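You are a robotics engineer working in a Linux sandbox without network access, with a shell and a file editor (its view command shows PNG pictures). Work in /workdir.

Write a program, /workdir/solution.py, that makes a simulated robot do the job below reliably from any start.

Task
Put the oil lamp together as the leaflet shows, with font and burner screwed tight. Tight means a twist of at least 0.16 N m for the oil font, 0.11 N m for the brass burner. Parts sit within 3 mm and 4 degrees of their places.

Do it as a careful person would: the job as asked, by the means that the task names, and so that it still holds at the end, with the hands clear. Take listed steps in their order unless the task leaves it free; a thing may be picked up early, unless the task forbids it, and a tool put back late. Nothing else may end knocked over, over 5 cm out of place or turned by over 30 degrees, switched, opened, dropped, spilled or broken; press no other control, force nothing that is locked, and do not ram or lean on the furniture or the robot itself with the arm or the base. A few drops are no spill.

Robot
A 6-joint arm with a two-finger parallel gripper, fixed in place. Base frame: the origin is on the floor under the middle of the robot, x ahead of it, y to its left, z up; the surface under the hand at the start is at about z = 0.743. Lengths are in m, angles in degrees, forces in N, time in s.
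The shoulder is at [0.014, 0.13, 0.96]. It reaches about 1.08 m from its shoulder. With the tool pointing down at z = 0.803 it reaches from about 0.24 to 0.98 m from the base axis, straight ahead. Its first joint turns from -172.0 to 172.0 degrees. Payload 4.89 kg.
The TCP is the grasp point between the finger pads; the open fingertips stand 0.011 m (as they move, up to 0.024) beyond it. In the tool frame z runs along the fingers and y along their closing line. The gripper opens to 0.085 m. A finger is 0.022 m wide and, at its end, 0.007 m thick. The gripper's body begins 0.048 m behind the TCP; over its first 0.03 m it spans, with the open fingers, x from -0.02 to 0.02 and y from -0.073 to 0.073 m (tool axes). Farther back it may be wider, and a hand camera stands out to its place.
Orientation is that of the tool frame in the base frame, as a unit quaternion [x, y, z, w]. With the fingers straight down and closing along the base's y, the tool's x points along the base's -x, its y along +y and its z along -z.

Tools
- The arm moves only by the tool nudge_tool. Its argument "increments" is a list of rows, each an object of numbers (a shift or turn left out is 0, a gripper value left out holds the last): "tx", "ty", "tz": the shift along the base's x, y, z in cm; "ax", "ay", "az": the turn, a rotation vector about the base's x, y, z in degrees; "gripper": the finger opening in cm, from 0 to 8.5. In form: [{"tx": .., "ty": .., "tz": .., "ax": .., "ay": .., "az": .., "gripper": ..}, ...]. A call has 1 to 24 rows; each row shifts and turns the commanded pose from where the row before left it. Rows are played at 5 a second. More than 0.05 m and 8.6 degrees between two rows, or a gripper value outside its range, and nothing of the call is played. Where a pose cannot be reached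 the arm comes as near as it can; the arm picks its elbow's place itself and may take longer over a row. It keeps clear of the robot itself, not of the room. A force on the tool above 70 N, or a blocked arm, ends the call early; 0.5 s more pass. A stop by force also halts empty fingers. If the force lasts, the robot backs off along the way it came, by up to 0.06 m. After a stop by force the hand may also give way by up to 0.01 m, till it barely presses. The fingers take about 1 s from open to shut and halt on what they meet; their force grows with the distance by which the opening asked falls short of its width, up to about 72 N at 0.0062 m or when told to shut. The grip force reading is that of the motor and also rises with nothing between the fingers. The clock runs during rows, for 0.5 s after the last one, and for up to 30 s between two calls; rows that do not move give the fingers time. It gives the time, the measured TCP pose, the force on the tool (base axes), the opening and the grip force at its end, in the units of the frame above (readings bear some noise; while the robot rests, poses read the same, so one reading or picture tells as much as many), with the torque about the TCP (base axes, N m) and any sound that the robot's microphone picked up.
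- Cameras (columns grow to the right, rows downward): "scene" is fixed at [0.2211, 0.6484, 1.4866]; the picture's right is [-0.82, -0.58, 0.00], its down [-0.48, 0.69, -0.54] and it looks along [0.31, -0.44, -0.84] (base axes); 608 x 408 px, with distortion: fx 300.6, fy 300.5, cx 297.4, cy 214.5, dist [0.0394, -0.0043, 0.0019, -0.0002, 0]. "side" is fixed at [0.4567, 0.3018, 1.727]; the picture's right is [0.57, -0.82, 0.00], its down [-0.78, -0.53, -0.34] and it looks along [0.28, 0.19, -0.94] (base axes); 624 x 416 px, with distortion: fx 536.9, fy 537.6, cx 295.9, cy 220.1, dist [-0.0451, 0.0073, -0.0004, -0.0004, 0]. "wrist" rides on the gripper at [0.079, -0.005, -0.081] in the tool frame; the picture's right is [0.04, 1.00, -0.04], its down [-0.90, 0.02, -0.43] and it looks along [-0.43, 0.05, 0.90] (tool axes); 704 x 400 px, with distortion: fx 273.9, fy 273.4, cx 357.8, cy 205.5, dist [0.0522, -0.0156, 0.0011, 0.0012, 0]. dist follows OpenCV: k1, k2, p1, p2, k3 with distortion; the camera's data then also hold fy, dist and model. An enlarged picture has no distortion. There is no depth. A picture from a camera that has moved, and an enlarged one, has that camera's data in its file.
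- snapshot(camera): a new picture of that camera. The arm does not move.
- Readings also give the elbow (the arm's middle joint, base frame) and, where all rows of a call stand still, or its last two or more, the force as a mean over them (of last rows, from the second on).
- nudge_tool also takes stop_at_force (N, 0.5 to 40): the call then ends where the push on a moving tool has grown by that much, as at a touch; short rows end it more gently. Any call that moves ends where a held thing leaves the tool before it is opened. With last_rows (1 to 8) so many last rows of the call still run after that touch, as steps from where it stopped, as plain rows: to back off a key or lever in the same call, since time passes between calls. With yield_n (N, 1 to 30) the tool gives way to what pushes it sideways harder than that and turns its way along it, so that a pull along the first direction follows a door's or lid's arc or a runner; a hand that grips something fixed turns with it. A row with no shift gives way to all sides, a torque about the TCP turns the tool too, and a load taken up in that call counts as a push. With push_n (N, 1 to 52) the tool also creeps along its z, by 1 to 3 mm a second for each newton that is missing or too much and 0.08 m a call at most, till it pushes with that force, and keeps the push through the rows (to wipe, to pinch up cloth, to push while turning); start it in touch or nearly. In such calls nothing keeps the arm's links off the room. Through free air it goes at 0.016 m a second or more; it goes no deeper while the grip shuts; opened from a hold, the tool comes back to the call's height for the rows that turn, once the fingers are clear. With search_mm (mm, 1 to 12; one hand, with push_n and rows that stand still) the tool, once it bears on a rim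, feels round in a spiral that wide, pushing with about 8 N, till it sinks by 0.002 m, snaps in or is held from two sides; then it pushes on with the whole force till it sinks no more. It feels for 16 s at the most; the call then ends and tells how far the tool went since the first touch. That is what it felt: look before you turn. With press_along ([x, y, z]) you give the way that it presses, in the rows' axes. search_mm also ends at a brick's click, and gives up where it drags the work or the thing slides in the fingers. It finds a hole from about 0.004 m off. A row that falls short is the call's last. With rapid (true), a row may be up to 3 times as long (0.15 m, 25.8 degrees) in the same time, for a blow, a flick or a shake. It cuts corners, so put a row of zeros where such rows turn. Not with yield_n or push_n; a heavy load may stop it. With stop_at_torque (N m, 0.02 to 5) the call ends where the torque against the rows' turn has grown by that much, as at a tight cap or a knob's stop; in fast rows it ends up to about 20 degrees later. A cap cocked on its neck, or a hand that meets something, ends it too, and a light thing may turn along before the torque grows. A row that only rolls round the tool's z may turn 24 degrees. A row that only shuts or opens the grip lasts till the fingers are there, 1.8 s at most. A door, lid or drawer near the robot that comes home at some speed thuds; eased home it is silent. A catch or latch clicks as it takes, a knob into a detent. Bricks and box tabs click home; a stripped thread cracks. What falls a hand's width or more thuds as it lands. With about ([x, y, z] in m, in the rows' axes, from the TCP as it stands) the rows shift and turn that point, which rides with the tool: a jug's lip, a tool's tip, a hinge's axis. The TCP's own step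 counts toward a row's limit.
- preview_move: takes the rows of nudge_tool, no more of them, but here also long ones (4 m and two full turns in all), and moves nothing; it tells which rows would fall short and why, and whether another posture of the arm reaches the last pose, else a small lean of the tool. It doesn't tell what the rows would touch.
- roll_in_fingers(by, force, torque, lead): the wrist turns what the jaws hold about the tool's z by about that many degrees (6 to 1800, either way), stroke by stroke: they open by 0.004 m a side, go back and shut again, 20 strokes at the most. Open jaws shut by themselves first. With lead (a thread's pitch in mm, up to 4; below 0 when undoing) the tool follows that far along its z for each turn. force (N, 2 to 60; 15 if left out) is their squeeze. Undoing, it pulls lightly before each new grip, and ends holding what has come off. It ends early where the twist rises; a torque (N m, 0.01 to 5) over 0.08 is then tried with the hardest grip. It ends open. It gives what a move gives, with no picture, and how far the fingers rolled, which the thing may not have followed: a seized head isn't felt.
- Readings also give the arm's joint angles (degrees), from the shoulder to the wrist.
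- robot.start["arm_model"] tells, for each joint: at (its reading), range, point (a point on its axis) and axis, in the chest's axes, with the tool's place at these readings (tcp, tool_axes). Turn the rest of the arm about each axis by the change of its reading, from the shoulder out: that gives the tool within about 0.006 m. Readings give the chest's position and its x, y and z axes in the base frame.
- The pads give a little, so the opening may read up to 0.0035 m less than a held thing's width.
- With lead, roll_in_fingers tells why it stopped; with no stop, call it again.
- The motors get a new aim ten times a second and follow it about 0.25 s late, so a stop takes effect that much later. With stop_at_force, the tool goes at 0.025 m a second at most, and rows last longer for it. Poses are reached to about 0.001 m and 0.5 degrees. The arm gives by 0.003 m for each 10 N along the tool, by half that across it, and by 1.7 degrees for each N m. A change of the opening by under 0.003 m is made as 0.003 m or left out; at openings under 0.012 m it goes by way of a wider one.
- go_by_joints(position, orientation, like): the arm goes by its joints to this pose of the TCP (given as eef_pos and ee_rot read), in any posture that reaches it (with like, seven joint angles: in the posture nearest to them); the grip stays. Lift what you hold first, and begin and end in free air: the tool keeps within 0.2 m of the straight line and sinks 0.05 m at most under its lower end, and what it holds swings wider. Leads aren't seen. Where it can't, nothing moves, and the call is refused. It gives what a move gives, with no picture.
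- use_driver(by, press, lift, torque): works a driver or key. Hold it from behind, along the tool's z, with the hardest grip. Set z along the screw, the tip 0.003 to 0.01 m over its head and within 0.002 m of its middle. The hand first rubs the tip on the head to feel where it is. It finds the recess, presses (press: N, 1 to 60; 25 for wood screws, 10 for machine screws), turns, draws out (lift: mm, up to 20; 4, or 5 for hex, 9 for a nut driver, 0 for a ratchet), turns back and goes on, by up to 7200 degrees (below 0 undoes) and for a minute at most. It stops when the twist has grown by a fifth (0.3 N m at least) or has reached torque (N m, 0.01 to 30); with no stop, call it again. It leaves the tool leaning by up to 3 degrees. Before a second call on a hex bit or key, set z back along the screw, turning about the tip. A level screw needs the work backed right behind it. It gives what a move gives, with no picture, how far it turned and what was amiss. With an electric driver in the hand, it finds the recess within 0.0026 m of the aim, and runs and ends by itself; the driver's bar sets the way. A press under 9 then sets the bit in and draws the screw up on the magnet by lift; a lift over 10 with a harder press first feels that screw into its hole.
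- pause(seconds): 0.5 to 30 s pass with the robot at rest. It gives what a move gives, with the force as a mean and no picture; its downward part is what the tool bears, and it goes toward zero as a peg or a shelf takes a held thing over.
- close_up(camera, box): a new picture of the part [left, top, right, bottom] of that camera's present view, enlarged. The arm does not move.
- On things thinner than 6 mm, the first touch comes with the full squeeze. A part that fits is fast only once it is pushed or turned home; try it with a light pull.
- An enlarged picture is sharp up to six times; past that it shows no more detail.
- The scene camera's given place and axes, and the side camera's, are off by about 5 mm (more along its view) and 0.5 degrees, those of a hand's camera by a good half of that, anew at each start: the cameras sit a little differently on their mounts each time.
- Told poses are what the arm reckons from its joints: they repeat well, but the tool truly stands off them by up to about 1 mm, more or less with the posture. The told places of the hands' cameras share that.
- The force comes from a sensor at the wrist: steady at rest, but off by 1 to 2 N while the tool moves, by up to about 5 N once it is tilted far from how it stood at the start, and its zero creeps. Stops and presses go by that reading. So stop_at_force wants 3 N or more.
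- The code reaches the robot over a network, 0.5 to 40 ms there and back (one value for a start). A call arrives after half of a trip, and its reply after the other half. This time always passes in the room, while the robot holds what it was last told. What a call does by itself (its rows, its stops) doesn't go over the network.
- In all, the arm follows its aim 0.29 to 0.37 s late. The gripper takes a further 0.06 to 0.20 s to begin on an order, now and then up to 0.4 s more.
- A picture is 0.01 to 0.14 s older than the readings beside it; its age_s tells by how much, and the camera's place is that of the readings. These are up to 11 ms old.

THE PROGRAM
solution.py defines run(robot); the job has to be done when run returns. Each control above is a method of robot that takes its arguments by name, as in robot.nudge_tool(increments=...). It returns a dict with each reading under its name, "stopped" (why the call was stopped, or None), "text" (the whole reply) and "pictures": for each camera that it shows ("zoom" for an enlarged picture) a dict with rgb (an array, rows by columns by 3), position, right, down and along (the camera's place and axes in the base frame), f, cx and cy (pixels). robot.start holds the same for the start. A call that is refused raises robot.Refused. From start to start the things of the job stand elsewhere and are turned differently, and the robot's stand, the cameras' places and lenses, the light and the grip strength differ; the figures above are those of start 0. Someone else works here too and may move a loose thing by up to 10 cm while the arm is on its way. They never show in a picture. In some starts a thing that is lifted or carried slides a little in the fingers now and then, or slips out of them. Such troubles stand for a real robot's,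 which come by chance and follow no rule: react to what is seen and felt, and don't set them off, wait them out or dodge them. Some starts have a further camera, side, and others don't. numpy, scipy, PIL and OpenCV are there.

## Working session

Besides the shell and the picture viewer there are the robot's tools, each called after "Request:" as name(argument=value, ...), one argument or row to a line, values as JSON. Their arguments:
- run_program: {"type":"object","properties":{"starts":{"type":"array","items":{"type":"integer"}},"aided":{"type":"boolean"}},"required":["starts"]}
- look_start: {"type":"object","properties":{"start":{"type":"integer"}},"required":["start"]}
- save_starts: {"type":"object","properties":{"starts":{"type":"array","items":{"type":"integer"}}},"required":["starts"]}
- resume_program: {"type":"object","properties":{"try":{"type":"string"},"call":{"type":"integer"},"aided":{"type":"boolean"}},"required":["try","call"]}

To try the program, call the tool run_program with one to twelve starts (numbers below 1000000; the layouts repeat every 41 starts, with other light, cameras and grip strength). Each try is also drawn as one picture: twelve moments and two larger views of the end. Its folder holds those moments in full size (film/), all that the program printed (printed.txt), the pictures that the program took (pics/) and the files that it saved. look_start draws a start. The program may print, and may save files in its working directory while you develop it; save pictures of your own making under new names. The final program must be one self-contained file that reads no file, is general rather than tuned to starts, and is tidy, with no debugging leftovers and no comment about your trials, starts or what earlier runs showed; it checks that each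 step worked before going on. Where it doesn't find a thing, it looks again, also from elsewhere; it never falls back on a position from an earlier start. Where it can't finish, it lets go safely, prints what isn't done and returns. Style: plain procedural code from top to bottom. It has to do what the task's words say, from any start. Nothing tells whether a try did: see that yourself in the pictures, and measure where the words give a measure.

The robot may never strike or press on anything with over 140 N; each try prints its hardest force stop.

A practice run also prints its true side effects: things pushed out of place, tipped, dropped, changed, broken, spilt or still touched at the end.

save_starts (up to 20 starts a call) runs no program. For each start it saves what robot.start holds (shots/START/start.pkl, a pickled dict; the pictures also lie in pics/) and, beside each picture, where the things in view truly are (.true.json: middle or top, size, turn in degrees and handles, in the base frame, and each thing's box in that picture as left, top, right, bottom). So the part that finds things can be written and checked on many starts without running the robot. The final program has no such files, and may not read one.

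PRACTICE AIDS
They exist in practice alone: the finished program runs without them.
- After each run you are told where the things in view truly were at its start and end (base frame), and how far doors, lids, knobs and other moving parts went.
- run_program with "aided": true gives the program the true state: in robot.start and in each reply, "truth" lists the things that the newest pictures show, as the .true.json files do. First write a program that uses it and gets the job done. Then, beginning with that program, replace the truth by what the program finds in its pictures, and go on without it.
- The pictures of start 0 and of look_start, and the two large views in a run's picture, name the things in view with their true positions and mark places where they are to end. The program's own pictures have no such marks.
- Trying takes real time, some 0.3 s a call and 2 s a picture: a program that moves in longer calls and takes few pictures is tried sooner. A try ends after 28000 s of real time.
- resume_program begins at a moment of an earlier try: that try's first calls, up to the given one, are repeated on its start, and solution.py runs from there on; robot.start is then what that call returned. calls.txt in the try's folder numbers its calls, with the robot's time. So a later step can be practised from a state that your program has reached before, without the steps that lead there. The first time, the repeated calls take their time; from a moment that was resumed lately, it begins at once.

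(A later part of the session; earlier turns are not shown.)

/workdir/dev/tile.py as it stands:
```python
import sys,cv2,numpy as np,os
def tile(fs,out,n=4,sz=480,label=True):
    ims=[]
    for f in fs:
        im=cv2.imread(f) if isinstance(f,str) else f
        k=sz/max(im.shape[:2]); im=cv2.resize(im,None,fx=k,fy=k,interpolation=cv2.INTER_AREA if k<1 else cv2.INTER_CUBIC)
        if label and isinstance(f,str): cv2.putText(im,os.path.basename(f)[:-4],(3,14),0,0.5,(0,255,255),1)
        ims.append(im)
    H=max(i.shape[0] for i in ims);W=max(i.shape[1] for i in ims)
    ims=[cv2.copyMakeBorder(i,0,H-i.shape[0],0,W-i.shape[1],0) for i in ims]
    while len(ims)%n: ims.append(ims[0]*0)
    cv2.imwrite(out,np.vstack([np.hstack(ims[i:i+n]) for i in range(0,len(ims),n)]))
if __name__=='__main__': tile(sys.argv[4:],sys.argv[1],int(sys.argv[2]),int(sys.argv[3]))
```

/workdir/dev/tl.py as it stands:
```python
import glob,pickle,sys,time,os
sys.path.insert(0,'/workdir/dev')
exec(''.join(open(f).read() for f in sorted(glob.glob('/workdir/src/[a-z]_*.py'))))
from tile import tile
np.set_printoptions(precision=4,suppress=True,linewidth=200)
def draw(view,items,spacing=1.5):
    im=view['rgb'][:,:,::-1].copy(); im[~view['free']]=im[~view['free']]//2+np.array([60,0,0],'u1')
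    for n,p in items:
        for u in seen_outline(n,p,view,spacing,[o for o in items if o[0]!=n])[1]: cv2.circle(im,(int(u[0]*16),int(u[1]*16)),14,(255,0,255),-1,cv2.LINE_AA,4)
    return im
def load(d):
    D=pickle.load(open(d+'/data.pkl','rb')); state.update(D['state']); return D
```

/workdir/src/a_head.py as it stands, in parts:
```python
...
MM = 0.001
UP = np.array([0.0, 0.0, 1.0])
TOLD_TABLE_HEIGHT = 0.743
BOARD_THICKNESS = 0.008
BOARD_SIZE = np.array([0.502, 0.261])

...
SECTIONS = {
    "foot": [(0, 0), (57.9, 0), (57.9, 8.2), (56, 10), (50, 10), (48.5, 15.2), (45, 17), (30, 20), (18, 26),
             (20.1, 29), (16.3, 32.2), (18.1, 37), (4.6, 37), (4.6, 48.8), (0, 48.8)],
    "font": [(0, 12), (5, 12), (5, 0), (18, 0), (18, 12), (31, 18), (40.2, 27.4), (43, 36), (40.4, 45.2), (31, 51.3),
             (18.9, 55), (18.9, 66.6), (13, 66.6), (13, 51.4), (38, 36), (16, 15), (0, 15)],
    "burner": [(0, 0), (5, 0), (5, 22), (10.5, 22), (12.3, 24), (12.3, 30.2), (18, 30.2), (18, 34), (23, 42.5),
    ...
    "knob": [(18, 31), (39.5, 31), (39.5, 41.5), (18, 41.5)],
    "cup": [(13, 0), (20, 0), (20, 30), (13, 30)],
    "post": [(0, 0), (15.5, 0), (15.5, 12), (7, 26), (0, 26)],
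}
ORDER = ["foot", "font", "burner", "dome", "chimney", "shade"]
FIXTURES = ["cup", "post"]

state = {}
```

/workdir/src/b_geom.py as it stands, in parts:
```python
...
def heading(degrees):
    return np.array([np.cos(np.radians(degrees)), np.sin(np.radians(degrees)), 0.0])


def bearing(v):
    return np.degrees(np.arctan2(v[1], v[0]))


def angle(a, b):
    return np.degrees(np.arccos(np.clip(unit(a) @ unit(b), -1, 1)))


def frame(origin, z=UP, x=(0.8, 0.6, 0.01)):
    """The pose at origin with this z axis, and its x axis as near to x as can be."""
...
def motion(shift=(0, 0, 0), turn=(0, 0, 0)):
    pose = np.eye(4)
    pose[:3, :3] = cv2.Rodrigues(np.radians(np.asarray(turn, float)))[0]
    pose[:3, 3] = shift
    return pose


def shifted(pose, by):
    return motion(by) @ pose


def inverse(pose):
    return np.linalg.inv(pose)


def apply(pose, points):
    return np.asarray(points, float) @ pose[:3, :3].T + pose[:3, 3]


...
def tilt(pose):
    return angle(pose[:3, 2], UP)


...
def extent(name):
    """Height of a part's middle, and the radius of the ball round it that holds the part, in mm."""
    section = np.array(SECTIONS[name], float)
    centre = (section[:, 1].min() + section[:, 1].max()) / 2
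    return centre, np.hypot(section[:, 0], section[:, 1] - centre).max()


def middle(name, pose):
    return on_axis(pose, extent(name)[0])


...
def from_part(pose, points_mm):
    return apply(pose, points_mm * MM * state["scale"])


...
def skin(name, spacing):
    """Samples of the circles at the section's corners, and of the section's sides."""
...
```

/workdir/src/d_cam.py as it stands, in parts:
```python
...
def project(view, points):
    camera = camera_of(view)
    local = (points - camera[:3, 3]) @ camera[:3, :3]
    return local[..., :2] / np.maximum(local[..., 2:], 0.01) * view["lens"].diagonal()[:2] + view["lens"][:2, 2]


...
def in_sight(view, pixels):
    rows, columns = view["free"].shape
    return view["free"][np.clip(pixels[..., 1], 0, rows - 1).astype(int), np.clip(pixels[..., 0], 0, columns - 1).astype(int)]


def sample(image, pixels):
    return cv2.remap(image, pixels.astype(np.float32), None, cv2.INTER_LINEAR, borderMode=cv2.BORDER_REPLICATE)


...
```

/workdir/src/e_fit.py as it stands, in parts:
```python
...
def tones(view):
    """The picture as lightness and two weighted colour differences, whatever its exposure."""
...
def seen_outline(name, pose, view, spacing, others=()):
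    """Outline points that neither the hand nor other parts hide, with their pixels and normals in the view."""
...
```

Request:
run_program(
  starts=[410,413,414,417,418,419,421,430,431,435,436,438],
  aided=true,
)

```text
start 410: the program ran to its end; ended at 14 s after 13 calls; force stops 0; side effects: none; picture: runs/010_start410/film.png
truly, at the start (base frame, m): lamp foot middle [0.717, 0.426, 0.774], turned -126.0 degrees; copper flame dome middle [0.787, 0.249, 0.762], turned -112.0 degrees; glass chimney middle [0.881, 0.415, 0.813], turned -163.0 degrees; tulip shade middle [0.655, 0.66, 0.789], turned -119.0 degrees; oil font middle [0.563, 0.425, 0.784], turned 38.0 degrees; brass burner middle [0.653, 0.27, 0.766], turned -29.0 degrees
truly, at the end (base frame, m): lamp foot middle [0.717, 0.426, 0.774], turned -126.0 degrees; copper flame dome middle [0.787, 0.249, 0.762], turned -112.0 degrees; glass chimney middle [0.881, 0.415, 0.813], turned -163.0 degrees; tulip shade middle [0.655, 0.66, 0.789], turned -119.0 degrees; oil font middle [0.563, 0.425, 0.784], turned 38.0 degrees; brass burner middle [0.653, 0.27, 0.766], turned -29.0 degrees; lamp parts board middle [0.726, 0.428, 0.763], turned -49.0 degrees

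start 413: the program ran to its end; ended at 14 s after 13 calls; force stops 0; side effects: none; picture: runs/010_start413/film.png
truly, at the start (base frame, m): lamp foot middle [0.829, 0.388, 0.772], turned 5.0 degrees; copper flame dome middle [0.715, 0.277, 0.761], turned 65.0 degrees; glass chimney middle [0.522, 0.474, 0.81], turned -130.0 degrees; tulip shade middle [0.603, 0.709, 0.786], turned -35.0 degrees; oil font middle [0.49, 0.633, 0.781], turned 81.0 degrees; brass burner middle [0.652, 0.28, 0.78], turned -164.0 degrees; lamp parts board middle [0.643, 0.499, 0.762], turned -61.0 degrees
truly, at the end (base frame, m): lamp foot middle [0.829, 0.388, 0.772], turned 5.0 degrees; copper flame dome middle [0.715, 0.277, 0.761], turned 65.0 degrees; glass chimney middle [0.522, 0.474, 0.81], turned -130.0 degrees; tulip shade middle [0.603, 0.709, 0.786], turned -35.0 degrees; oil font middle [0.49, 0.633, 0.781], turned 81.0 degrees; brass burner middle [0.652, 0.28, 0.78], turned -164.0 degrees

start 414: the program ran to its end; ended at 14 s after 13 calls; force stops 0; side effects: none; picture: runs/010_start414/film.png
truly, at the start (base frame, m): lamp foot middle [0.452, 0.524, 0.78], turned 72.0 degrees; copper flame dome middle [0.576, 0.431, 0.765], turned -138.0 degrees; glass chimney middle [0.632, 0.564, 0.818], turned 107.0 degrees; tulip shade middle [0.361, 0.74, 0.794], turned -154.0 degrees; oil font middle [0.303, 0.619, 0.789], turned 25.0 degrees; brass burner middle [0.681, 0.399, 0.787], turned -102.0 degrees; lamp parts board middle [0.53, 0.619, 0.769], turned -30.0 degrees
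truly, at the end (base frame, m): lamp foot middle [0.452, 0.524, 0.78], turned 72.0 degrees; copper flame dome middle [0.576, 0.431, 0.765], turned -138.0 degrees; glass chimney middle [0.632, 0.564, 0.818], turned 107.0 degrees; tulip shade middle [0.361, 0.74, 0.794], turned -154.0 degrees; oil font middle [0.303, 0.619, 0.789], turned 25.0 degrees; brass burner middle [0.681, 0.399, 0.787], turned -102.0 degrees; lamp parts board middle [0.53, 0.619, 0.769], turned -30.0 degrees

start 417: the program ran to its end; ended at 14 s after 13 calls; force stops 0; side effects: none; picture: runs/010_start417/film.png
truly, at the start (base frame, m): lamp foot middle [0.82, 0.429, 0.778], turned -61.0 degrees; copper flame dome middle [0.934, 0.335, 0.766], turned 81.0 degrees; glass chimney middle [0.877, 0.235, 0.815], turned -49.0 degrees; tulip shade middle [0.778, 0.627, 0.792], turned 31.0 degrees; oil font middle [0.642, 0.507, 0.787], turned -180.0 degrees; brass burner middle [0.855, 0.345, 0.776], turned 10.0 degrees
truly, at the end (base frame, m): lamp foot middle [0.82, 0.429, 0.778], turned -61.0 degrees; copper flame dome middle [0.934, 0.335, 0.766], turned 81.0 degrees; glass chimney middle [0.877, 0.235, 0.815], turned -49.0 degrees; tulip shade middle [0.778, 0.627, 0.792], turned 31.0 degrees; oil font middle [0.642, 0.507, 0.787], turned -180.0 degrees; brass burner middle [0.855, 0.345, 0.776], turned 10.0 degrees; lamp parts board middle [0.814, 0.433, 0.767], turned -54.0 degrees

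start 418: the program ran to its end; ended at 15 s after 13 calls; force stops 0; side effects: none; picture: runs/010_start418/film.png
truly, at the start (base frame, m): lamp foot middle [0.739, 0.49, 0.773], turned -37.0 degrees; copper flame dome middle [0.826, 0.441, 0.761], turned 138.0 degrees; glass chimney middle [0.894, 0.338, 0.81], turned -153.0 degrees; tulip shade middle [0.669, 0.679, 0.786], turned -167.0 degrees; oil font middle [0.623, 0.452, 0.774], turned 140.0 degrees; brass burner middle [0.964, 0.479, 0.767], turned -37.0 degrees
truly, at the end (base frame, m): lamp foot middle [0.739, 0.49, 0.773], turned -37.0 degrees; copper flame dome middle [0.826, 0.441, 0.761], turned 138.0 degrees; glass chimney middle [0.894, 0.338, 0.81], turned -153.0 degrees; tulip shade middle [0.669, 0.679, 0.786], turned -167.0 degrees; oil font middle [0.623, 0.452, 0.774], turned 140.0 degrees; brass burner middle [0.964, 0.479, 0.767], turned -37.0 degrees; lamp parts board middle [0.767, 0.506, 0.762], turned -47.0 degrees

start 419: the program ran to its end; ended at 14 s after 13 calls; force stops 0; side effects: none; picture: runs/010_start419/film.png
truly, at the start (base frame, m): lamp foot middle [0.54, 0.49, 0.772], turned 48.0 degrees; copper flame dome middle [0.8, 0.437, 0.761], turned 136.0 degrees; glass chimney middle [0.6, 0.388, 0.809], turned -140.0 degrees; tulip shade middle [0.671, 0.634, 0.786], turned -143.0 degrees; oil font middle [0.368, 0.586, 0.775], turned 129.0 degrees; brass burner middle [0.647, 0.297, 0.779], turned -130.0 degrees
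truly, at the end (base frame, m): lamp foot middle [0.54, 0.49, 0.772], turned 48.0 degrees; copper flame dome middle [0.8, 0.437, 0.761], turned 136.0 degrees; glass chimney middle [0.6, 0.388, 0.809], turned -140.0 degrees; tulip shade middle [0.671, 0.634, 0.786], turned -143.0 degrees; oil font middle [0.368, 0.586, 0.775], turned 129.0 degrees; brass burner middle [0.647, 0.297, 0.779], turned -130.0 degrees; lamp parts board middle [0.615, 0.545, 0.762], turned -55.0 degrees

start 421: the program ran to its end; ended at 15 s after 13 calls; force stops 0; side effects: none; picture: runs/010_start421/film.png
truly, at the start (base frame, m): lamp foot middle [0.431, 0.438, 0.763], turned -117.0 degrees; copper flame dome middle [0.641, 0.346, 0.752], turned 179.0 degrees; glass chimney middle [0.719, 0.581, 0.793], turned -156.0 degrees; tulip shade middle [0.367, 0.689, 0.777], turned -71.0 degrees; oil font middle [0.278, 0.564, 0.773], turned 117.0 degrees; brass burner middle [0.577, 0.367, 0.771], turned -76.0 degrees; lamp parts board middle [0.513, 0.54, 0.753], turned -34.0 degrees
truly, at the end (base frame, m): lamp foot middle [0.431, 0.438, 0.763], turned -117.0 degrees; copper flame dome middle [0.641, 0.346, 0.752], turned 179.0 degrees; glass chimney middle [0.719, 0.581, 0.793], turned -156.0 degrees; tulip shade middle [0.367, 0.689, 0.777], turned -71.0 degrees; oil font middle [0.278, 0.564, 0.773], turned 117.0 degrees; brass burner middle [0.577, 0.367, 0.771], turned -76.0 degrees; lamp parts board middle [0.513, 0.54, 0.753], turned -34.0 degrees

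start 430: the program ran to its end; ended at 14 s after 13 calls; force stops 0; side effects: none; picture: runs/010_start430/film.png
truly, at the start (base frame, m): lamp foot middle [0.631, 0.508, 0.776], turned -68.0 degrees; copper flame dome middle [0.683, 0.247, 0.764], turned -4.0 degrees; glass chimney middle [0.932, 0.543, 0.768], turned -56.0 degrees; tulip shade middle [0.61, 0.698, 0.79], turned -84.0 degrees; oil font middle [0.504, 0.615, 0.785], turned -175.0 degrees; brass burner middle [0.515, 0.429, 0.768], turned -8.0 degrees; lamp parts board middle [0.647, 0.505, 0.765], turned -56.0 degrees
truly, at the end (base frame, m): lamp foot middle [0.631, 0.508, 0.776], turned -68.0 degrees; copper flame dome middle [0.683, 0.247, 0.764], turned -4.0 degrees; glass chimney middle [0.932, 0.543, 0.768], turned -56.0 degrees; tulip shade middle [0.61, 0.698, 0.79], turned -84.0 degrees; oil font middle [0.504, 0.615, 0.785], turned -175.0 degrees; brass burner middle [0.515, 0.429, 0.768], turned -8.0 degrees; lamp parts board middle [0.647, 0.505, 0.765], turned -56.0 degrees

start 431: the program ran to its end; ended at 15 s after 13 calls; force stops 0; side effects: none; picture: runs/010_start431/film.png
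truly, at the start (base frame, m): lamp foot middle [0.515, 0.497, 0.778], turned -42.0 degrees; copper flame dome middle [0.654, 0.391, 0.767], turned -97.0 degrees; glass chimney middle [0.345, 0.321, 0.771], turned -40.0 degrees; tulip shade middle [0.444, 0.612, 0.793], turned 76.0 degrees; oil font middle [0.37, 0.502, 0.788], turned 172.0 degrees; brass burner middle [0.569, 0.314, 0.786], turned 83.0 degrees
truly, at the end (base frame, m): lamp foot middle [0.515, 0.497, 0.778], turned -42.0 degrees; copper flame dome middle [0.654, 0.391, 0.767], turned -97.0 degrees; glass chimney middle [0.345, 0.321, 0.771], turned -40.0 degrees; tulip shade middle [0.444, 0.612, 0.793], turned 76.0 degrees; oil font middle [0.37, 0.502, 0.788], turned 172.0 degrees; brass burner middle [0.569, 0.314, 0.786], turned 83.0 degrees; lamp parts board middle [0.532, 0.499, 0.768], turned -42.0 degrees

start 435: the program ran to its end; ended at 15 s after 13 calls; force stops 0; side effects: none; picture: runs/010_start435/film.png
truly, at the start (base frame, m): lamp foot middle [0.543, 0.548, 0.763], turned -25.0 degrees; copper flame dome middle [0.735, 0.542, 0.752], turned -30.0 degrees; glass chimney middle [0.421, 0.319, 0.755], turned -43.0 degrees; tulip shade middle [0.557, 0.682, 0.777], turned -139.0 degrees; oil font middle [0.386, 0.491, 0.765], turned 20.0 degrees; brass burner middle [0.564, 0.329, 0.755], turned -100.0 degrees; lamp parts board middle [0.548, 0.542, 0.753], turned -41.0 degrees
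truly, at the end (base frame, m): lamp foot middle [0.543, 0.548, 0.763], turned -25.0 degrees; copper flame dome middle [0.735, 0.542, 0.752], turned -30.0 degrees; glass chimney middle [0.421, 0.319, 0.755], turned -43.0 degrees; tulip shade middle [0.557, 0.682, 0.777], turned -139.0 degrees; oil font middle [0.386, 0.491, 0.765], turned 20.0 degrees; brass burner middle [0.564, 0.329, 0.755], turned -100.0 degrees; lamp parts board middle [0.548, 0.542, 0.753], turned -41.0 degrees

start 436: the program ran to its end; ended at 15 s after 13 calls; force stops 0; side effects: none; picture: runs/010_start436/film.png
truly, at the start (base frame, m): lamp foot middle [0.452, 0.457, 0.762], turned -157.0 degrees; copper flame dome middle [0.586, 0.432, 0.751], turned 28.0 degrees; glass chimney middle [0.818, 0.529, 0.754], turned 126.0 degrees; tulip shade middle [0.505, 0.709, 0.775], turned 156.0 degrees; oil font middle [0.39, 0.656, 0.771], turned -26.0 degrees; brass burner middle [0.515, 0.351, 0.769], turned 114.0 degrees
truly, at the end (base frame, m): lamp foot middle [0.452, 0.457, 0.762], turned -157.0 degrees; copper flame dome middle [0.586, 0.432, 0.751], turned 28.0 degrees; glass chimney middle [0.818, 0.529, 0.754], turned 126.0 degrees; tulip shade middle [0.505, 0.709, 0.775], turned 156.0 degrees; oil font middle [0.39, 0.656, 0.771], turned -26.0 degrees; brass burner middle [0.515, 0.351, 0.769], turned 114.0 degrees; lamp parts board middle [0.544, 0.503, 0.752], turned -57.0 degrees

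start 438: the program ran to its end; ended at 15 s after 13 calls; force stops 0; side effects: none; picture: runs/010_start438/film.png
truly, at the start (base frame, m): lamp foot middle [0.66, 0.376, 0.77], turned 88.0 degrees; copper flame dome middle [0.916, 0.424, 0.755], turned 177.0 degrees; glass chimney middle [0.813, 0.244, 0.808], turned 77.0 degrees; tulip shade middle [0.789, 0.534, 0.784], turned 31.0 degrees; oil font middle [0.546, 0.547, 0.779], turned -51.0 degrees; brass burner middle [0.793, 0.354, 0.766], turned -175.0 degrees; lamp parts board middle [0.724, 0.449, 0.759], turned -54.0 degrees
truly, at the end (base frame, m): lamp foot middle [0.66, 0.376, 0.77], turned 88.0 degrees; copper flame dome middle [0.916, 0.424, 0.755], turned 177.0 degrees; glass chimney middle [0.813, 0.244, 0.808], turned 77.0 degrees; tulip shade middle [0.789, 0.534, 0.784], turned 31.0 degrees; oil font middle [0.546, 0.547, 0.779], turned -51.0 degrees; brass burner middle [0.793, 0.354, 0.766], turned -175.0 degrees; lamp parts board middle [0.724, 0.449, 0.759], turned -54.0 degrees
```

```bash
cd /workdir; python3 - <<'E'
s=open('src/a_head.py').read()
s=s.replace('[(13, 0), (20, 0), (20, 30), (13, 30)]','[(12.7, 0), (21.2, 0), (21.2, 33), (12.7, 33)]').replace('[(0, 0), (15.5, 0), (15.5, 12), (7, 26), (0, 26)]','[(0, 0), (17, 0), (17, 4), (8.6, 16.3), (0, 16.3)]')
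s=s.replace('FIXTURES = ["cup", "post"]\n','''FIXTURES = ["cup", "post"]
RESTING_TILTS = {"foot": [0], "shade": [0, 50, 83, 180], "font": [0, 51, 132, 180], "cup": [0],
                 "burner": [0, 35, 54, 120, 180], "dome": [0, 20, 92, 180], "post": [0], "chimney": [0, 95, 180]}
''')
open('src/a_head.py','w').write(s)
E
cat > src/f_find.py <<'E'


# ---------------------------------------------------------------- finding things

def plane_grid(origin, forward, sideways, step):
    """Points of a level plane, in rows along the x axis of origin and columns along its y axis."""
    x, y = np.meshgrid(np.arange(*forward, step), np.arange(*sideways, step), indexing="ij")
    return apply(origin, np.stack([x, y, 0 * x], -1))


def plane_colours(views, grid):
    """Log colours of the grid's points in each view, masked where the view does not show them."""
    layers = []
    for view in views:
        pixels = project(view, grid)
        layers.append(np.ma.array(np.log(sample(view["rgb"], pixels) + 10.0),
                                  mask=np.repeat(~in_sight(view, pixels)[..., None], 3, -1)))
    return np.ma.stack(layers)


def felt_patch(views, grid):
    """The green patch most like the board: how far its size is off, its frame (x away from the robot) and length."""
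    red, green, blue = np.ma.median(plane_colours(views, grid), 0).filled(0).transpose(2, 0, 1)
    felt = ((green > red + 0.05) & (green > blue - 0.08) & (2 * green > red + blue + 0.1)).astype(np.uint8)
    felt = cv2.morphologyEx(cv2.medianBlur(felt, 3), cv2.MORPH_OPEN, np.ones((3, 3)))
    count, labels, stats, _ = cv2.connectedComponentsWithStats(cv2.morphologyEx(felt, cv2.MORPH_CLOSE, np.ones((5, 5))))
    best = np.inf, None, None
    for label in range(1, count):
        if stats[label, 4] > 200:
            centre, size, turn = cv2.minAreaRect(grid[labels == label][:, :2].astype(np.float32))
            misfit = abs(np.sort(size)[::-1] / BOARD_SIZE - 0.94).max()
            forward = heading(turn + 90 * (size[0] > size[1]))
            if misfit < best[0]:
                best = misfit, frame([*centre, grid[0, 0, 2]], UP, forward * np.sign(forward[:2] @ centre)), max(size)
    return best


def rough_board(views):
    """The board's frame from whichever single view shows it best, or None."""
    grid = plane_grid(motion(UP * (TOLD_TABLE_HEIGHT + BOARD_THICKNESS)), (-0.6, 1.3), (-1.3, 1.3), 0.005)
    misfit, board, _ = min((felt_patch([view], grid) for view in views), key=lambda patch: patch[0])
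    return board if misfit < 0.35 else None


def measure_board(views):
    """The board's height, at which the views agree best, then its frame and size from its pale border."""
    def agreement(rise):
        grid = plane_grid(shifted(state["board"], UP * rise), (-0.15, 0.15), (-0.27, 0.27), 0.002)
        red = plane_colours(views, grid)[..., 0]
        detail = np.array([layer - cv2.GaussianBlur(layer, (0, 0), 3) for layer in red.data]).clip(0, 0.3) * ~red.mask
        return np.sum(detail.sum(0) ** 2 - (detail ** 2).sum(0))

    board = shifted(state["board"], UP * max(np.arange(-0.03, 0.03, 0.001), key=agreement))
    fits = []
    for turn in np.arange(-8, 8.1, 0.5):
        turned = board @ motion(turn=(0, 0, turn))
        colours = np.ma.median(plane_colours(views, plane_grid(turned, (-0.3, 0.3), (-0.3, 0.3), 0.002)), 0).filled(0)
        wood = cv2.GaussianBlur(1.3 * colours[..., 0] - colours[..., 1], (0, 0), 1)
        across = np.gradient(wood, axis=0)[:, 50:250].clip(-0.1, 0.1).mean(1)
        along = np.gradient(wood, axis=1)[100:200].clip(-0.1, 0.1).mean(0)
        sides = [60 + across[60:115].argmin(), 185 + across[185:240].argmax(), along[:60].argmin(), 240 + along[240:].argmax()]
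        fits.append((np.diff(across[sides[:2]])[0] + np.diff(along[sides[2:]])[0], turned, np.array(sides) * 0.002 - 0.3))
    _, turned, (near, far, right, left) = max(fits, key=lambda entry: entry[0])
    state["board"] = turned @ motion(((near + far) / 2, (right + left) / 2, 0))
    state["scale"] = (left - right + 0.01) / BOARD_SIZE[0]


def part_mask(view, name, pose):
    mask = np.zeros(view["free"].shape, np.uint8)
    pixels = project(view, from_part(pose, skin(name, 6.0)[0][:, :3]))
    return cv2.fillConvexPoly(mask, cv2.convexHull(pixels.astype(np.int32)), 1) > 0


def find_leaflet(views):
    """Front edge and the two ends of the leaflet behind the board, in the board's frame."""
    bare = [dict(view, free=view["free"] & ~np.any([part_mask(view, *thing) for thing in state["things"].items()], 0))
            for view in views]
    grid = plane_grid(shifted(state["board"], -UP * BOARD_THICKNESS), (-0.3, 0.36), (-0.6, 0.6), 0.004)
    colours = np.ma.median(plane_colours(bare, grid), 0)
    warmth = colours[..., 0] - colours[..., 2]
    local = apply(inverse(state["board"]), grid)
    paper = ((warmth < np.ma.median(warmth[:35, 100:200]) - 0.14) & (warmth > -0.25)).filled(False) & (local[..., 0] > 0.14)
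    count, labels, stats, _ = cv2.connectedComponentsWithStats(cv2.medianBlur(paper.astype(np.uint8), 5))
    if count < 2 or stats[1:, 4].max() < 500:
        return 0.15, -0.6, 0.6
    patch = local[labels == 1 + stats[1:, 4].argmax()]
    front = patch[:, 0].min()
    low = patch[patch[:, 0] < front + 0.06]
    return front, low[:, 1].min(), low[:, 1].max()


def edge_maps(view):
    """How plainly an edge of each of eight directions lies near each pixel."""
    if "edges" not in view:
        image = cv2.GaussianBlur(tones(view), (0, 0), 0.8)
        down, right = np.gradient(image, axis=(0, 1))
        slopes = np.array([np.linalg.norm(right * np.cos(a) + down * np.sin(a), axis=-1)
                           for a in np.arange(8) * np.pi / 8], np.float32)
        strength = np.maximum(slopes - 1.7 * np.roll(slopes, 4, 0), 0)
        maps = np.array([cv2.GaussianBlur(cv2.dilate(layer / (layer + 0.03), np.ones((2, 2))), (0, 0), 0.8) for layer in strength])
        view["edges"] = maps - maps.mean(0)
    return view["edges"]


def resting_pose(name, place, lean, azimuth):
    """The part leaning by so many degrees, with its middle over the place and its lowest point level with it."""
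    radius, height = np.array(SECTIONS[name]).T
    sine, cosine = np.sin(np.radians(lean)), np.cos(np.radians(lean))
    axis = heading(azimuth) * sine + UP * cosine
    rise = -np.min((height - extent(name)[0]) * cosine - radius * sine)
    return frame(place + (UP * rise - axis * extent(name)[0]) * MM * state["scale"], axis)


def resting_turns(name):
    step = 10 if name == "chimney" else 20
    return [(lean, azimuth) for lean in RESTING_TILTS[name] for azimuth in range(0, 360, step if lean % 180 else 360)]


def match(name, pose, shifts, views, maps):
    """How well the part's outline meets edges in the views, for each shift of the pose."""
    total, count = np.zeros(len(shifts)), np.zeros(len(shifts))
    centre = middle(name, pose)
    for view, (edges, free) in zip(views, maps):
        moves = project(view, centre + shifts)
        if in_sight(view, moves).any():
            _, pixels, normals = seen_outline(name, pose, dict(view, free=np.full((1, 1), True)), 5.0)
            direction = np.rint(np.arctan2(normals[:, 1], normals[:, 0]) / np.pi * 8).astype(int) % 8
            at = np.rint(pixels + (moves - project(view, centre))[:, None]).astype(int)
            index = at[..., 1].clip(0, free.shape[0] - 1) * free.shape[1] + at[..., 0].clip(0, free.shape[1] - 1)
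            total += edges.take(index + direction * free.size).mean(1)
            count += free.take(index).mean(1)
    return total / (count + 0.7)


def other_things(name):
    return [(other, pose) for other, pose in state["things"].items() if other != name]


def search(name, views):
    """Likely poses of a loose part anywhere round the board, as (merit, pose), best first."""
    others = other_things(name)
    maps = []
    for view in views:
        taken = np.any([part_mask(view, *thing) for thing in others if thing[0] != "chimney"] + [~view["free"]], 0)
        free = cv2.dilate(taken.astype(np.uint8), np.ones((3, 3))) == 0
        maps.append((edge_maps(view) * free, free))
    shifts = plane_grid(frame((0, 0, 0), UP, state["board"][:3, 0]), (-0.03, 0.031), (-0.03, 0.031), 0.003).reshape(-1, 3)
    tiles = plane_grid(shifted(state["board"], -UP * 0.002), (-0.42, 0.31), (-0.42, 0.43), 0.06).reshape(-1, 3)

    def best_in(tile, turn):
        pose = resting_pose(name, tile, *turn)
        scores = match(name, pose, shifts, views, maps)
        return scores.max(), shifted(pose, shifts[scores.argmax()])

    def variety(tile):
        levels = []
        for view, (edges, free) in zip(views, maps):
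            column, line = project(view, tile + UP * 0.02 + shifts * 1.6).astype(int).clip(0, np.array(free.shape)[::-1] - 1).T
            if free[line, column].mean() > 0.3:
                levels.append(np.sort(np.maximum(edges[:, line, column] - 0.15, 0).mean(1))[2])
        return np.median(levels) if levels else 0

    upright, *leaning = resting_turns(name)
    hits = [best_in(tile, upright) for tile in tiles]
    busy = {*np.argsort([variety(tile) for tile in tiles])[-16:], *np.argsort([hit[0] for hit in hits])[-4:]}
    hits += [best_in(tiles[index], turn) for index in busy for turn in leaning]
    kept = []
    for _, pose in sorted(hits, key=lambda hit: -hit[0]):
        if len(kept) < 8 and sum(np.linalg.norm(middle(name, pose) - middle(name, other)) < 0.03 for other in kept) < 4:
            kept.append(pose)
    fitted = [fit(name, pose, views, (6, 5, 4, 3, 2, 2), others, stiffness=(0.05, 0.05))[0] for pose in kept]
    merits = [match(name, pose, np.zeros((1, 3)), views, maps)[0] * rests(name, pose, 0.006) for pose in fitted]
    return sorted(zip(merits, fitted), key=lambda entry: -entry[0])


def rests(name, pose, slack):
    """Whether the part's lowest point is at the height of the table or of the board."""
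    lowest = from_part(pose, skin(name, 6.0)[0][:, :3])[:, 2].min() - state["board"][2, 3]
    return -BOARD_THICKNESS - slack < lowest < slack
E
cat > dev/t3.py <<'E'
exec(open('/workdir/dev/tl.py').read())
ims=[]
for d in sys.argv[2:]:
    D=load(d); T=D['T']; V=D['survey']; t0=time.time()
    state['board']=rough_board(V[:1]); measure_board(V); B=state['board']; state['things']={}
    o=f"{d[-3:]} dz{(B[2,3]-T['shade']['foot_top_z'][0])*1000:.0f} s{state['scale']/(T['chimney']['size'][2]/0.1256):.3f} "
    if 'board' in T: o+=f"b{np.linalg.norm(B[:2,3]-T['board']['centre'][:2])*1000:.0f}/{bearing(B[:3,0])-90-T['board']['yaw']:.0f} "
    for n in RESTING_TILTS:
        r=search(n,V); m,p=r[0]; state['things'][n]=p
        m2=max([a for a,q in r if np.linalg.norm(middle(n,q)-middle(n,p))>0.02]+[0]); m3=max([a for a,q in r if np.linalg.norm(middle(n,q)-middle(n,p))<0.02 and angle(p[:3,2],q[:3,2])>15]+[0])
        o+=f"| {n[:4]} {m*100:.0f}/{m2*100:.0f}/{m3*100:.0f} "
        if n in T:
            e=np.linalg.norm(middle(n,p)-T[n]['centre'])*1000; et=tilt(p)-T[n]['tilt']
            if e>8 or abs(et)>6: o+=f"BAD {e:.0f},{et:.0f} "
    L=find_leaflet(V); print(o,np.round(L,2),f'{time.time()-t0:.0f}s',flush=True)
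    im=draw(V[0],list(state['things'].items()),8)
    u=project(V[0],apply(B,[(L[0],L[1],-.008),(L[0],L[2],-.008)])).astype(int); cv2.line(im,u[0],u[1],(0,0,255),1); ims.append(im)
tile(ims,sys.argv[1],3,640)
E
export OMP_NUM_THREADS=1 OPENBLAS_NUM_THREADS=1; (python3 dev/t3.py /tmp/a.png runs/010_start41* > /tmp/o1 2>&1 &  python3 dev/t3.py /tmp/b.png runs/010_start4[23]* > /tmp/o2 2>&1; wait); cat /tmp/o1 /tmp/o2
```

```text
410 dz-2 s0.993 b1/1 | foot 38/17/0 | shad 39/32/0 | font 43/38/42 | cup 42/17/0 | burn 37/29/27 BAD 442,1 | dome 36/31/32 | post 39/24/0 | chim 19/14/0  [ 0.23 -0.17  0.28] 64s
413 dz1 s0.883 b30/-1 | foot 35/20/0 | shad 40/29/40 BAD 264,52 | font 36/27/35 BAD 9,3 | cup 36/24/0 | burn 28/22/24 BAD 392,142 | dome 33/27/0 BAD 151,1 | post 22/20/0 | chim 14/13/0 BAD 426,90  [0.18 0.   0.45] 70s
414 dz4 s0.993 b6/-0 | foot 35/17/0 | shad 42/33/0 | font 44/40/39 | cup 45/19/0 | burn 38/27/37 BAD 434,40 | dome 36/25/0 | post 33/28/0 | chim 15/15/14 BAD 340,96  [ 0.18 -0.08  0.37] 60s
417 dz2 s0.988 b4/1 | foot 34/20/0 | shad 38/35/0 | font 43/38/40 | cup 46/20/0 | burn 36/28/32 BAD 260,-18 | dome 35/20/0 BAD 4,11 | post 34/25/0 | chim 19/13/0  [ 0.18 -0.12  0.33] 60s
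418 dz6 s0.997 b1/-0 | foot 39/21/0 | shad 44/37/0 BAD 8,0 | font 44/36/43 | cup 48/16/0 | burn 27/0/26 | dome 41/34/36 BAD 7,11 | post 42/20/0 | chim 23/16/0  [ 0.18 -0.04  0.42] 67s
419 dz-2 s0.992 b3/-0 | foot 37/22/0 | shad 40/36/23 | font 41/33/33 | cup 33/17/0 | burn 38/26/35 BAD 395,34 | dome 36/34/35 BAD 4,9 | post 40/24/0 | chim 20/15/0  [ 0.23 -0.21  0.23] 56s
421 dz-2 s0.992 b3/0 | foot 34/18/0 | shad 41/36/0 | font 43/33/40 | cup 37/15/0 | burn 31/26/0 BAD 421,46 | dome 33/26/0 BAD 182,3 | post 25/18/25 | chim 27/13/0  [ 0.22 -0.06  0.41] 64s
430 dz-3 s0.993 b4/1 | foot 37/19/0 | shad 38/33/0 | font 43/39/41 | cup 43/14/0 | burn 38/28/37 BAD 422,8 | dome 38/33/34 BAD 4,13 | post 41/25/0 | chim 14/13/12 BAD 316,0  [ 0.16 -0.01  0.41] 64s
431 dz1 s0.993 b2/0 | foot 37/17/0 | shad 43/33/0 | font 44/35/41 | cup 36/18/0 | burn 36/28/32 BAD 415,38 | dome 40/31/34 BAD 2,12 | post 40/30/0 | chim 16/13/15 BAD 471,3  [ 0.22 -0.04  0.4 ] 59s
435 dz0 s0.984 b3/0 | foot 35/21/0 | shad 36/35/0 | font 44/37/42 | cup 40/21/0 | burn 34/31/0 BAD 468,-9 | dome 33/20/0 BAD 55,2 | post 25/23/0 | chim 15/13/0 BAD 540,-4  [ 0.2  -0.02  0.44] 52s
436 dz-2 s0.992 b4/-0 | foot 34/17/0 | shad 38/37/0 | font 42/34/41 | cup 35/17/0 | burn 36/29/33 BAD 385,38 | dome 37/34/34 BAD 4,13 | post 40/24/0 | chim 15/14/14 BAD 304,-1  [ 0.17 -0.02  0.44] 65s
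438 dz3 s0.988 b3/1 | foot 34/18/0 | shad 37/35/0 | font 41/37/38 | cup 40/17/0 | burn 34/21/34 BAD 280,-26 | dome 29/25/28 BAD 4,14 | post 34/29/0 | chim 19/13/0  [ 0.2  -0.12  0.33] 61s
```

View /tmp/a.png

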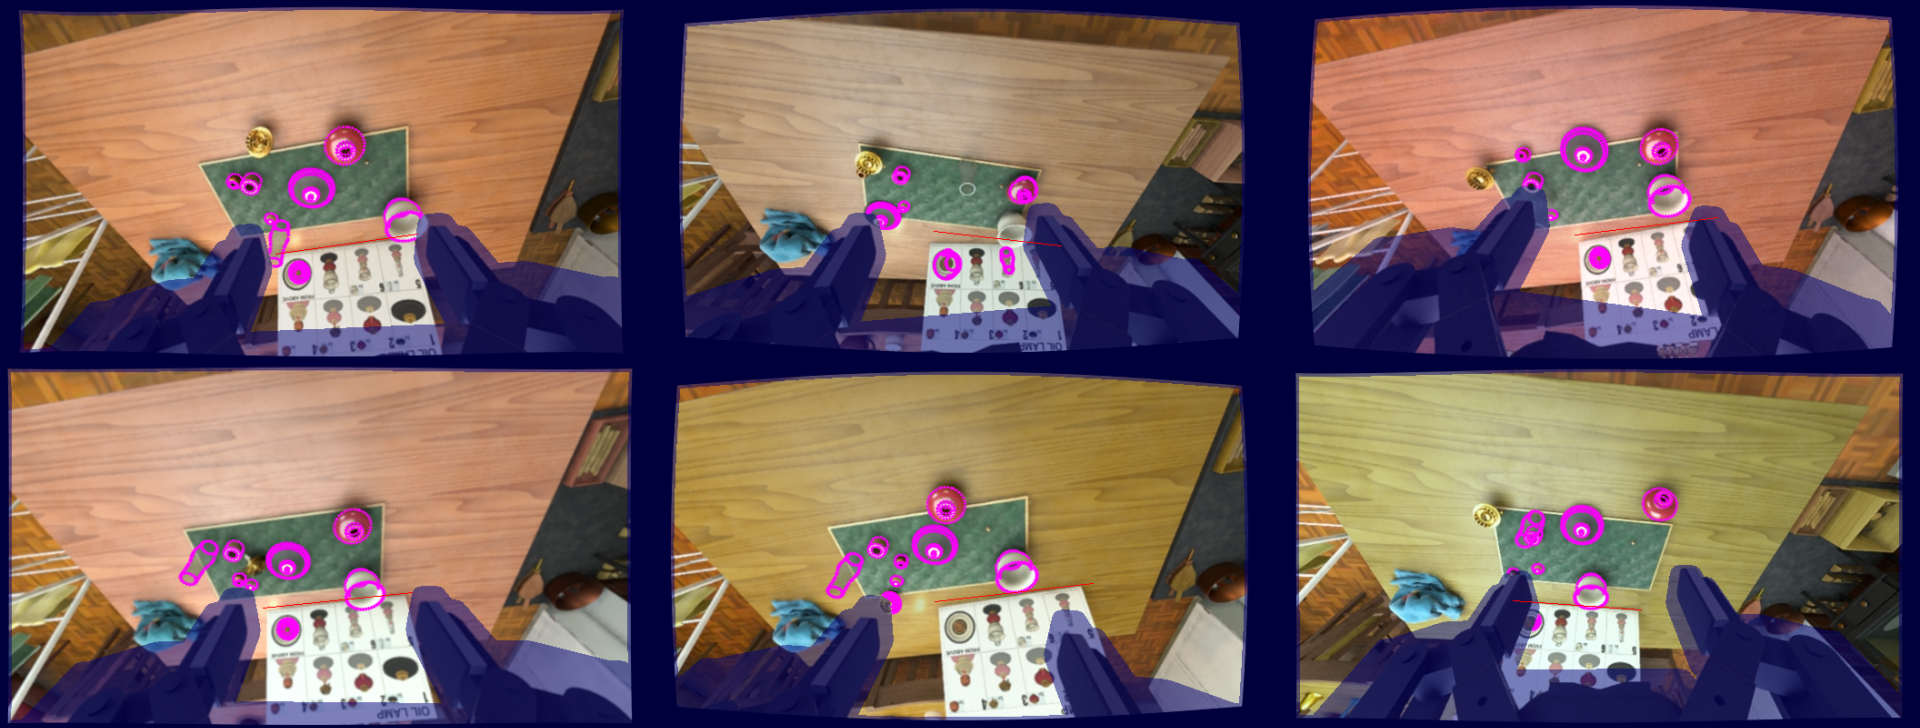

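```bash
cd /workdir; cat > dev/ed.py <<'E'
import re,glob
def setf(name,new):
    for f in sorted(glob.glob('/workdir/src/*.py')):
        s=open(f).read(); m=re.search(r'^def '+name+r'\(.*?(?=^\n\n(?:def |@|# --)|\Z)',s,re.S|re.M)
        if m:
            if new.strip(): s=s[:m.start()]+new.strip('\n')+'\n'+s[m.end():]
            else: s=s[:m.start()].rstrip('\n')+'\n'+s[m.end():]
            open(f,'w').write(s); return
    raise SystemExit('no def '+name)
def rep(a,b):
    hits=[f for f in sorted(glob.glob('/workdir/src/*.py')) if a in open(f).read()]
    if len(hits)!=1 or open(hits[0]).read().count(a)!=1: raise SystemExit(f'{len(hits)} files/multiple for: '+a[:70])
    s=open(hits[0]).read(); open(hits[0],'w').write(s.replace(a,b))
E
python3 - <<'E'
import sys; sys.path.insert(0,'dev')
from ed import *
setf('measure_board','''
def measure_board(views, scales):
    """The board's height, at which the views agree best, then its frame and scale from the rim of its felt."""
    def agreement(rise):
        grid = plane_grid(shifted(state["board"], UP * rise), (-0.15, 0.15), (-0.27, 0.27), 0.002)
        red = plane_colours(views, grid)[..., 0]
        detail = np.array([layer - cv2.GaussianBlur(layer, (0, 0), 3) for layer in red.data]).clip(0, 0.3) * ~red.mask
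        return np.sum(detail.sum(0) ** 2 - (detail ** 2).sum(0))

    board = shifted(state["board"], UP * max(np.arange(-0.03, 0.03, 0.001), key=agreement))
    fits = []
    for turn in np.arange(-8, 8.1, 0.5):
        turned = board @ motion(turn=(0, 0, turn))
        colours = np.ma.median(plane_colours(views, plane_grid(turned, (-0.2, 0.2), (-0.32, 0.32), 0.002)), 0).filled(0)
        wood = cv2.GaussianBlur(1.3 * colours[..., 0] - colours[..., 1], (0, 0), 1)
        across = np.gradient(wood, axis=0)[:, 50:270].clip(-0.08, 0.08).mean(1)
        along = np.gradient(wood, axis=1)[45:155].clip(-0.08, 0.08).mean(0)
        for scale in scales:
            length, depth = np.rint(FELT_SIZE * scale / 0.002).astype(int)
            rows, columns = across[depth:] - across[:-depth], along[length:] - along[:-length]
            centre = (rows.argmax() + depth / 2) * 0.002 - 0.2, (columns.argmax() + length / 2) * 0.002 - 0.32, 0
            fits.append((rows.max() + columns.max(), turned @ motion(centre), scale))
    _, state["board"], state["scale"] = max(fits, key=lambda entry: entry[0])
''')
rep('BOARD_SIZE = np.array([0.502, 0.261])','FELT_SIZE = np.array([0.488, 0.248])')
rep('/ BOARD_SIZE - 0.94','/ FELT_SIZE - 0.97')
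setf('find_leaflet','''
def find_leaflet(views):
    """Front edge and the two ends of the leaflet behind the board, in the board's frame."""
    grid = plane_grid(shifted(state["board"], -UP * BOARD_THICKNESS), (-0.3, 0.36), (-0.6, 0.6), 0.004)
    colours = np.ma.median(plane_colours(views, grid), 0)
    warmth = colours[..., 0] - colours[..., 2]
    local = apply(inverse(state["board"]), grid)
    paper = ((warmth < np.ma.median(warmth[:35, 100:200]) * 0.55) & (warmth > -0.25)).filled(False) & (local[..., 0] > 0.135)
    paper = cv2.morphologyEx(cv2.medianBlur(paper.astype(np.uint8), 3), cv2.MORPH_CLOSE, np.ones((1, 5)))
    paper = cv2.morphologyEx(paper, cv2.MORPH_OPEN, np.ones((1, 41))) > 0
    if not paper.any():
        return 0.17, -0.6, 0.6
    front = local[paper][:, 0].min()
    low = local[paper & (local[..., 0] < front + 0.05)]
    return front, low[:, 1].min(), low[:, 1].max()


def on_leaflet(points, margin):
    forward, sideways, _ = apply(inverse(state["board"]), points).T
    front, right, left = state["leaflet"]
    return (forward > front - margin) & (sideways > right - margin) & (sideways < left + margin)
''')
rep('''        scores = match(name, pose, shifts, views, maps)
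''','''        scores = match(name, pose, shifts, views, maps) * ~on_leaflet(tile + shifts, 0.005)
''')
rep('''(-0.42, 0.43), 0.06).reshape(-1, 3)
''','''(-0.42, 0.43), 0.06).reshape(-1, 3)
    tiles = tiles[~on_leaflet(tiles, -0.02)]
''')
s=open('dev/t3.py').read()
s=s.replace("measure_board(V); B=state['board']; state['things']={}","""measure_board(V,np.arange(.88,1.08,.004)); state['things']={}; state['leaflet']=find_leaflet(V); s0=state['scale']
    p=search('foot',V)[0][1]; fit('foot',p,V,[3,2,2,2,2,2],calibrate=True); measure_board(V,[s0]); B=state['board']""")
s=s.replace("        if n in T:\n","        cs=np.median(np.vstack([np.log(v['rgb'][part_mask(v,n,p)&v['free']]+10.) @ np.array([[1,0],[-1,1],[0,-1]]) for v in V]),0); o+='(%.1f %.1f)'%tuple(cs)\n        if n in T:\n")
s=s.replace("im=draw(V[0],","V[0]=V[3]; im=draw(V[0],").replace("e>8 or abs(et)>6","e>9 or abs(et)>(15 if n=='dome' else 6)")
open('dev/t3.py','w').write(s)
E
export OMP_NUM_THREADS=1 OPENBLAS_NUM_THREADS=1; (python3 dev/t3.py /tmp/a.png runs/010_start41* > /tmp/o1 2>&1 &  python3 dev/t3.py /tmp/b.png runs/010_start4[23]* > /tmp/o2 2>&1; wait); cat /tmp/o1 /tmp/o2
```

```text
410 dz-3 s0.997 b1/0 | foot 38/17/0 (0.0 0.0)| shad 40/21/22 (0.0 0.1)| font 44/13/42 (0.8 0.0)| cup 43/14/0 (0.1 0.3)| burn 26/2/22 (0.4 0.8)| dome 37/32/32 (0.3 0.3)| post 39/14/0 (0.2 0.3)| chim 19/15/0 (0.1 0.2) [ 0.24 -0.17  0.28] 69s
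413 dz-2 s1.013 b2/-1 | foot 41/18/0 (-0.0 0.0)| shad 39/18/21 (-0.0 0.1)| font 44/19/41 (0.7 -0.1)| cup 42/14/0 (0.1 0.3)| burn 27/18/23 (0.1 0.6)| dome 30/29/0 (0.3 0.5)BAD 5,15 | post 40/14/0 (0.1 0.3)| chim 18/17/0 (-0.1 0.2) [ 0.19 -0.03  0.43] 72s
414 dz3 s1.005 b1/-0 | foot 36/15/0 (0.1 0.0)| shad 44/18/0 (0.1 0.1)| font 44/19/39 (0.8 -0.0)| cup 45/13/0 (0.2 0.2)| burn 27/21/23 (0.2 0.4)| dome 36/27/35 (0.5 0.4)| post 33/15/0 (0.2 0.2)| chim 16/16/0 (-0.4 -0.2)BAD 295,97  [ 0.2  -0.08  0.38] 62s
417 dz1 s0.996 b1/1 | foot 34/20/0 (-0.0 0.0)| shad 39/19/22 (-0.0 0.1)| font 43/18/40 (0.7 -0.0)| cup 46/16/0 (0.1 0.2)| burn 19/17/11 (-0.4 -0.1)BAD 338,66 | dome 35/2/0 (0.3 0.3)| post 33/18/0 (0.1 0.3)| chim 23/19/14 (-0.5 -0.1)BAD 290,86  [ 0.19 -0.12  0.33] 70s
418 dz5 s1.005 b1/0 | foot 39/20/0 (-0.0 0.0)| shad 44/18/25 (-0.0 0.1)| font 44/13/43 (0.7 0.0)| cup 48/16/0 (0.1 0.3)| burn 27/18/27 (0.2 0.9)| dome 41/33/35 (0.2 0.4)| post 42/24/0 (0.1 0.3)| chim 23/17/0 (0.0 0.2) [ 0.19 -0.04  0.42] 66s
419 dz-2 s1.001 b1/-0 | foot 37/13/0 (-0.1 0.0)| shad 40/17/24 (-0.0 0.1)| font 41/18/33 (0.7 0.1)| cup 33/17/0 (-0.0 0.2)| burn 27/18/24 (0.0 0.6)| dome 38/33/33 (0.3 0.4)| post 41/18/0 (0.0 0.4)| chim 20/14/0 (-0.1 0.2) [ 0.23 -0.21  0.23] 62s
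421 dz3 s1.001 b2/-0 | foot 34/16/0 (-0.0 0.0)| shad 43/19/24 (0.0 0.1)| font 44/14/40 (0.7 -0.0)| cup 37/16/0 (0.1 0.2)| burn 26/14/23 (0.1 0.5)| dome 32/30/28 (0.1 0.2)BAD 182,6 | post 32/13/30 (0.2 0.4)| chim 27/14/0 (0.0 0.3) [ 0.23 -0.05  0.41] 70s
430 dz0 s1.001 b1/0 | foot 37/19/0 (0.0 0.1)| shad 40/18/21 (0.0 0.1)| font 43/21/41 (0.8 -0.1)| cup 43/14/0 (0.2 0.3)| burn 28/22/19 (0.4 0.8)| dome 35/33/0 (0.5 0.5)| post 42/17/0 (0.2 0.3)| chim 25/15/0 (0.1 0.1) [ 0.18 -0.04  0.42] 65s
431 dz1 s1.001 b3/1 | foot 37/17/0 (0.0 0.1)| shad 43/19/0 (0.0 0.2)| font 43/14/40 (0.7 0.1)| cup 36/17/0 (0.1 0.3)| burn 29/17/25 (0.1 0.6)| dome 42/30/33 (0.3 0.4)| post 41/12/0 (0.1 0.4)| chim 16/14/0 (-0.4 -0.0)BAD 603,2  [ 0.22 -0.04  0.4 ] 64s
435 dz0 s0.988 b1/0 | foot 35/21/0 (0.0 -0.1)| shad 36/18/23 (0.1 0.0)| font 44/20/42 (0.9 -0.2)| cup 40/22/0 (0.1 0.2)| burn 31/12/29 (0.4 0.8)BAD 5,6 | dome 34/24/0 (0.2 0.2)BAD 57,1 | post 26/14/0 (0.4 0.3)| chim 15/15/14 (-0.5 -0.1)BAD 546,-9  [ 0.21 -0.02  0.44] 63s
436 dz-2 s1.000 b4/-0 | foot 34/15/0 (0.0 -0.0)| shad 39/20/22 (0.0 0.1)| font 42/23/41 (0.8 -0.2)| cup 34/19/0 (0.1 0.2)| burn 29/22/26 (0.2 0.7)| dome 37/34/35 (0.2 0.3)| post 40/11/0 (0.2 0.3)| chim 26/15/0 (0.1 0.1) [ 0.18 -0.02  0.45] 68s
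438 dz5 s0.997 b1/1 | foot 34/18/0 (0.0 0.1)| shad 37/18/21 (0.0 0.2)| font 42/22/39 (0.6 0.1)| cup 40/12/0 (0.1 0.3)| burn 17/13/0 (-0.5 -0.1)BAD 351,-22 | dome 30/28/0 (0.1 0.3)BAD 71,-14 | post 33/16/0 (0.5 0.6)| chim 19/11/0 (0.0 0.3) [ 0.22 -0.12  0.33] 61s
```

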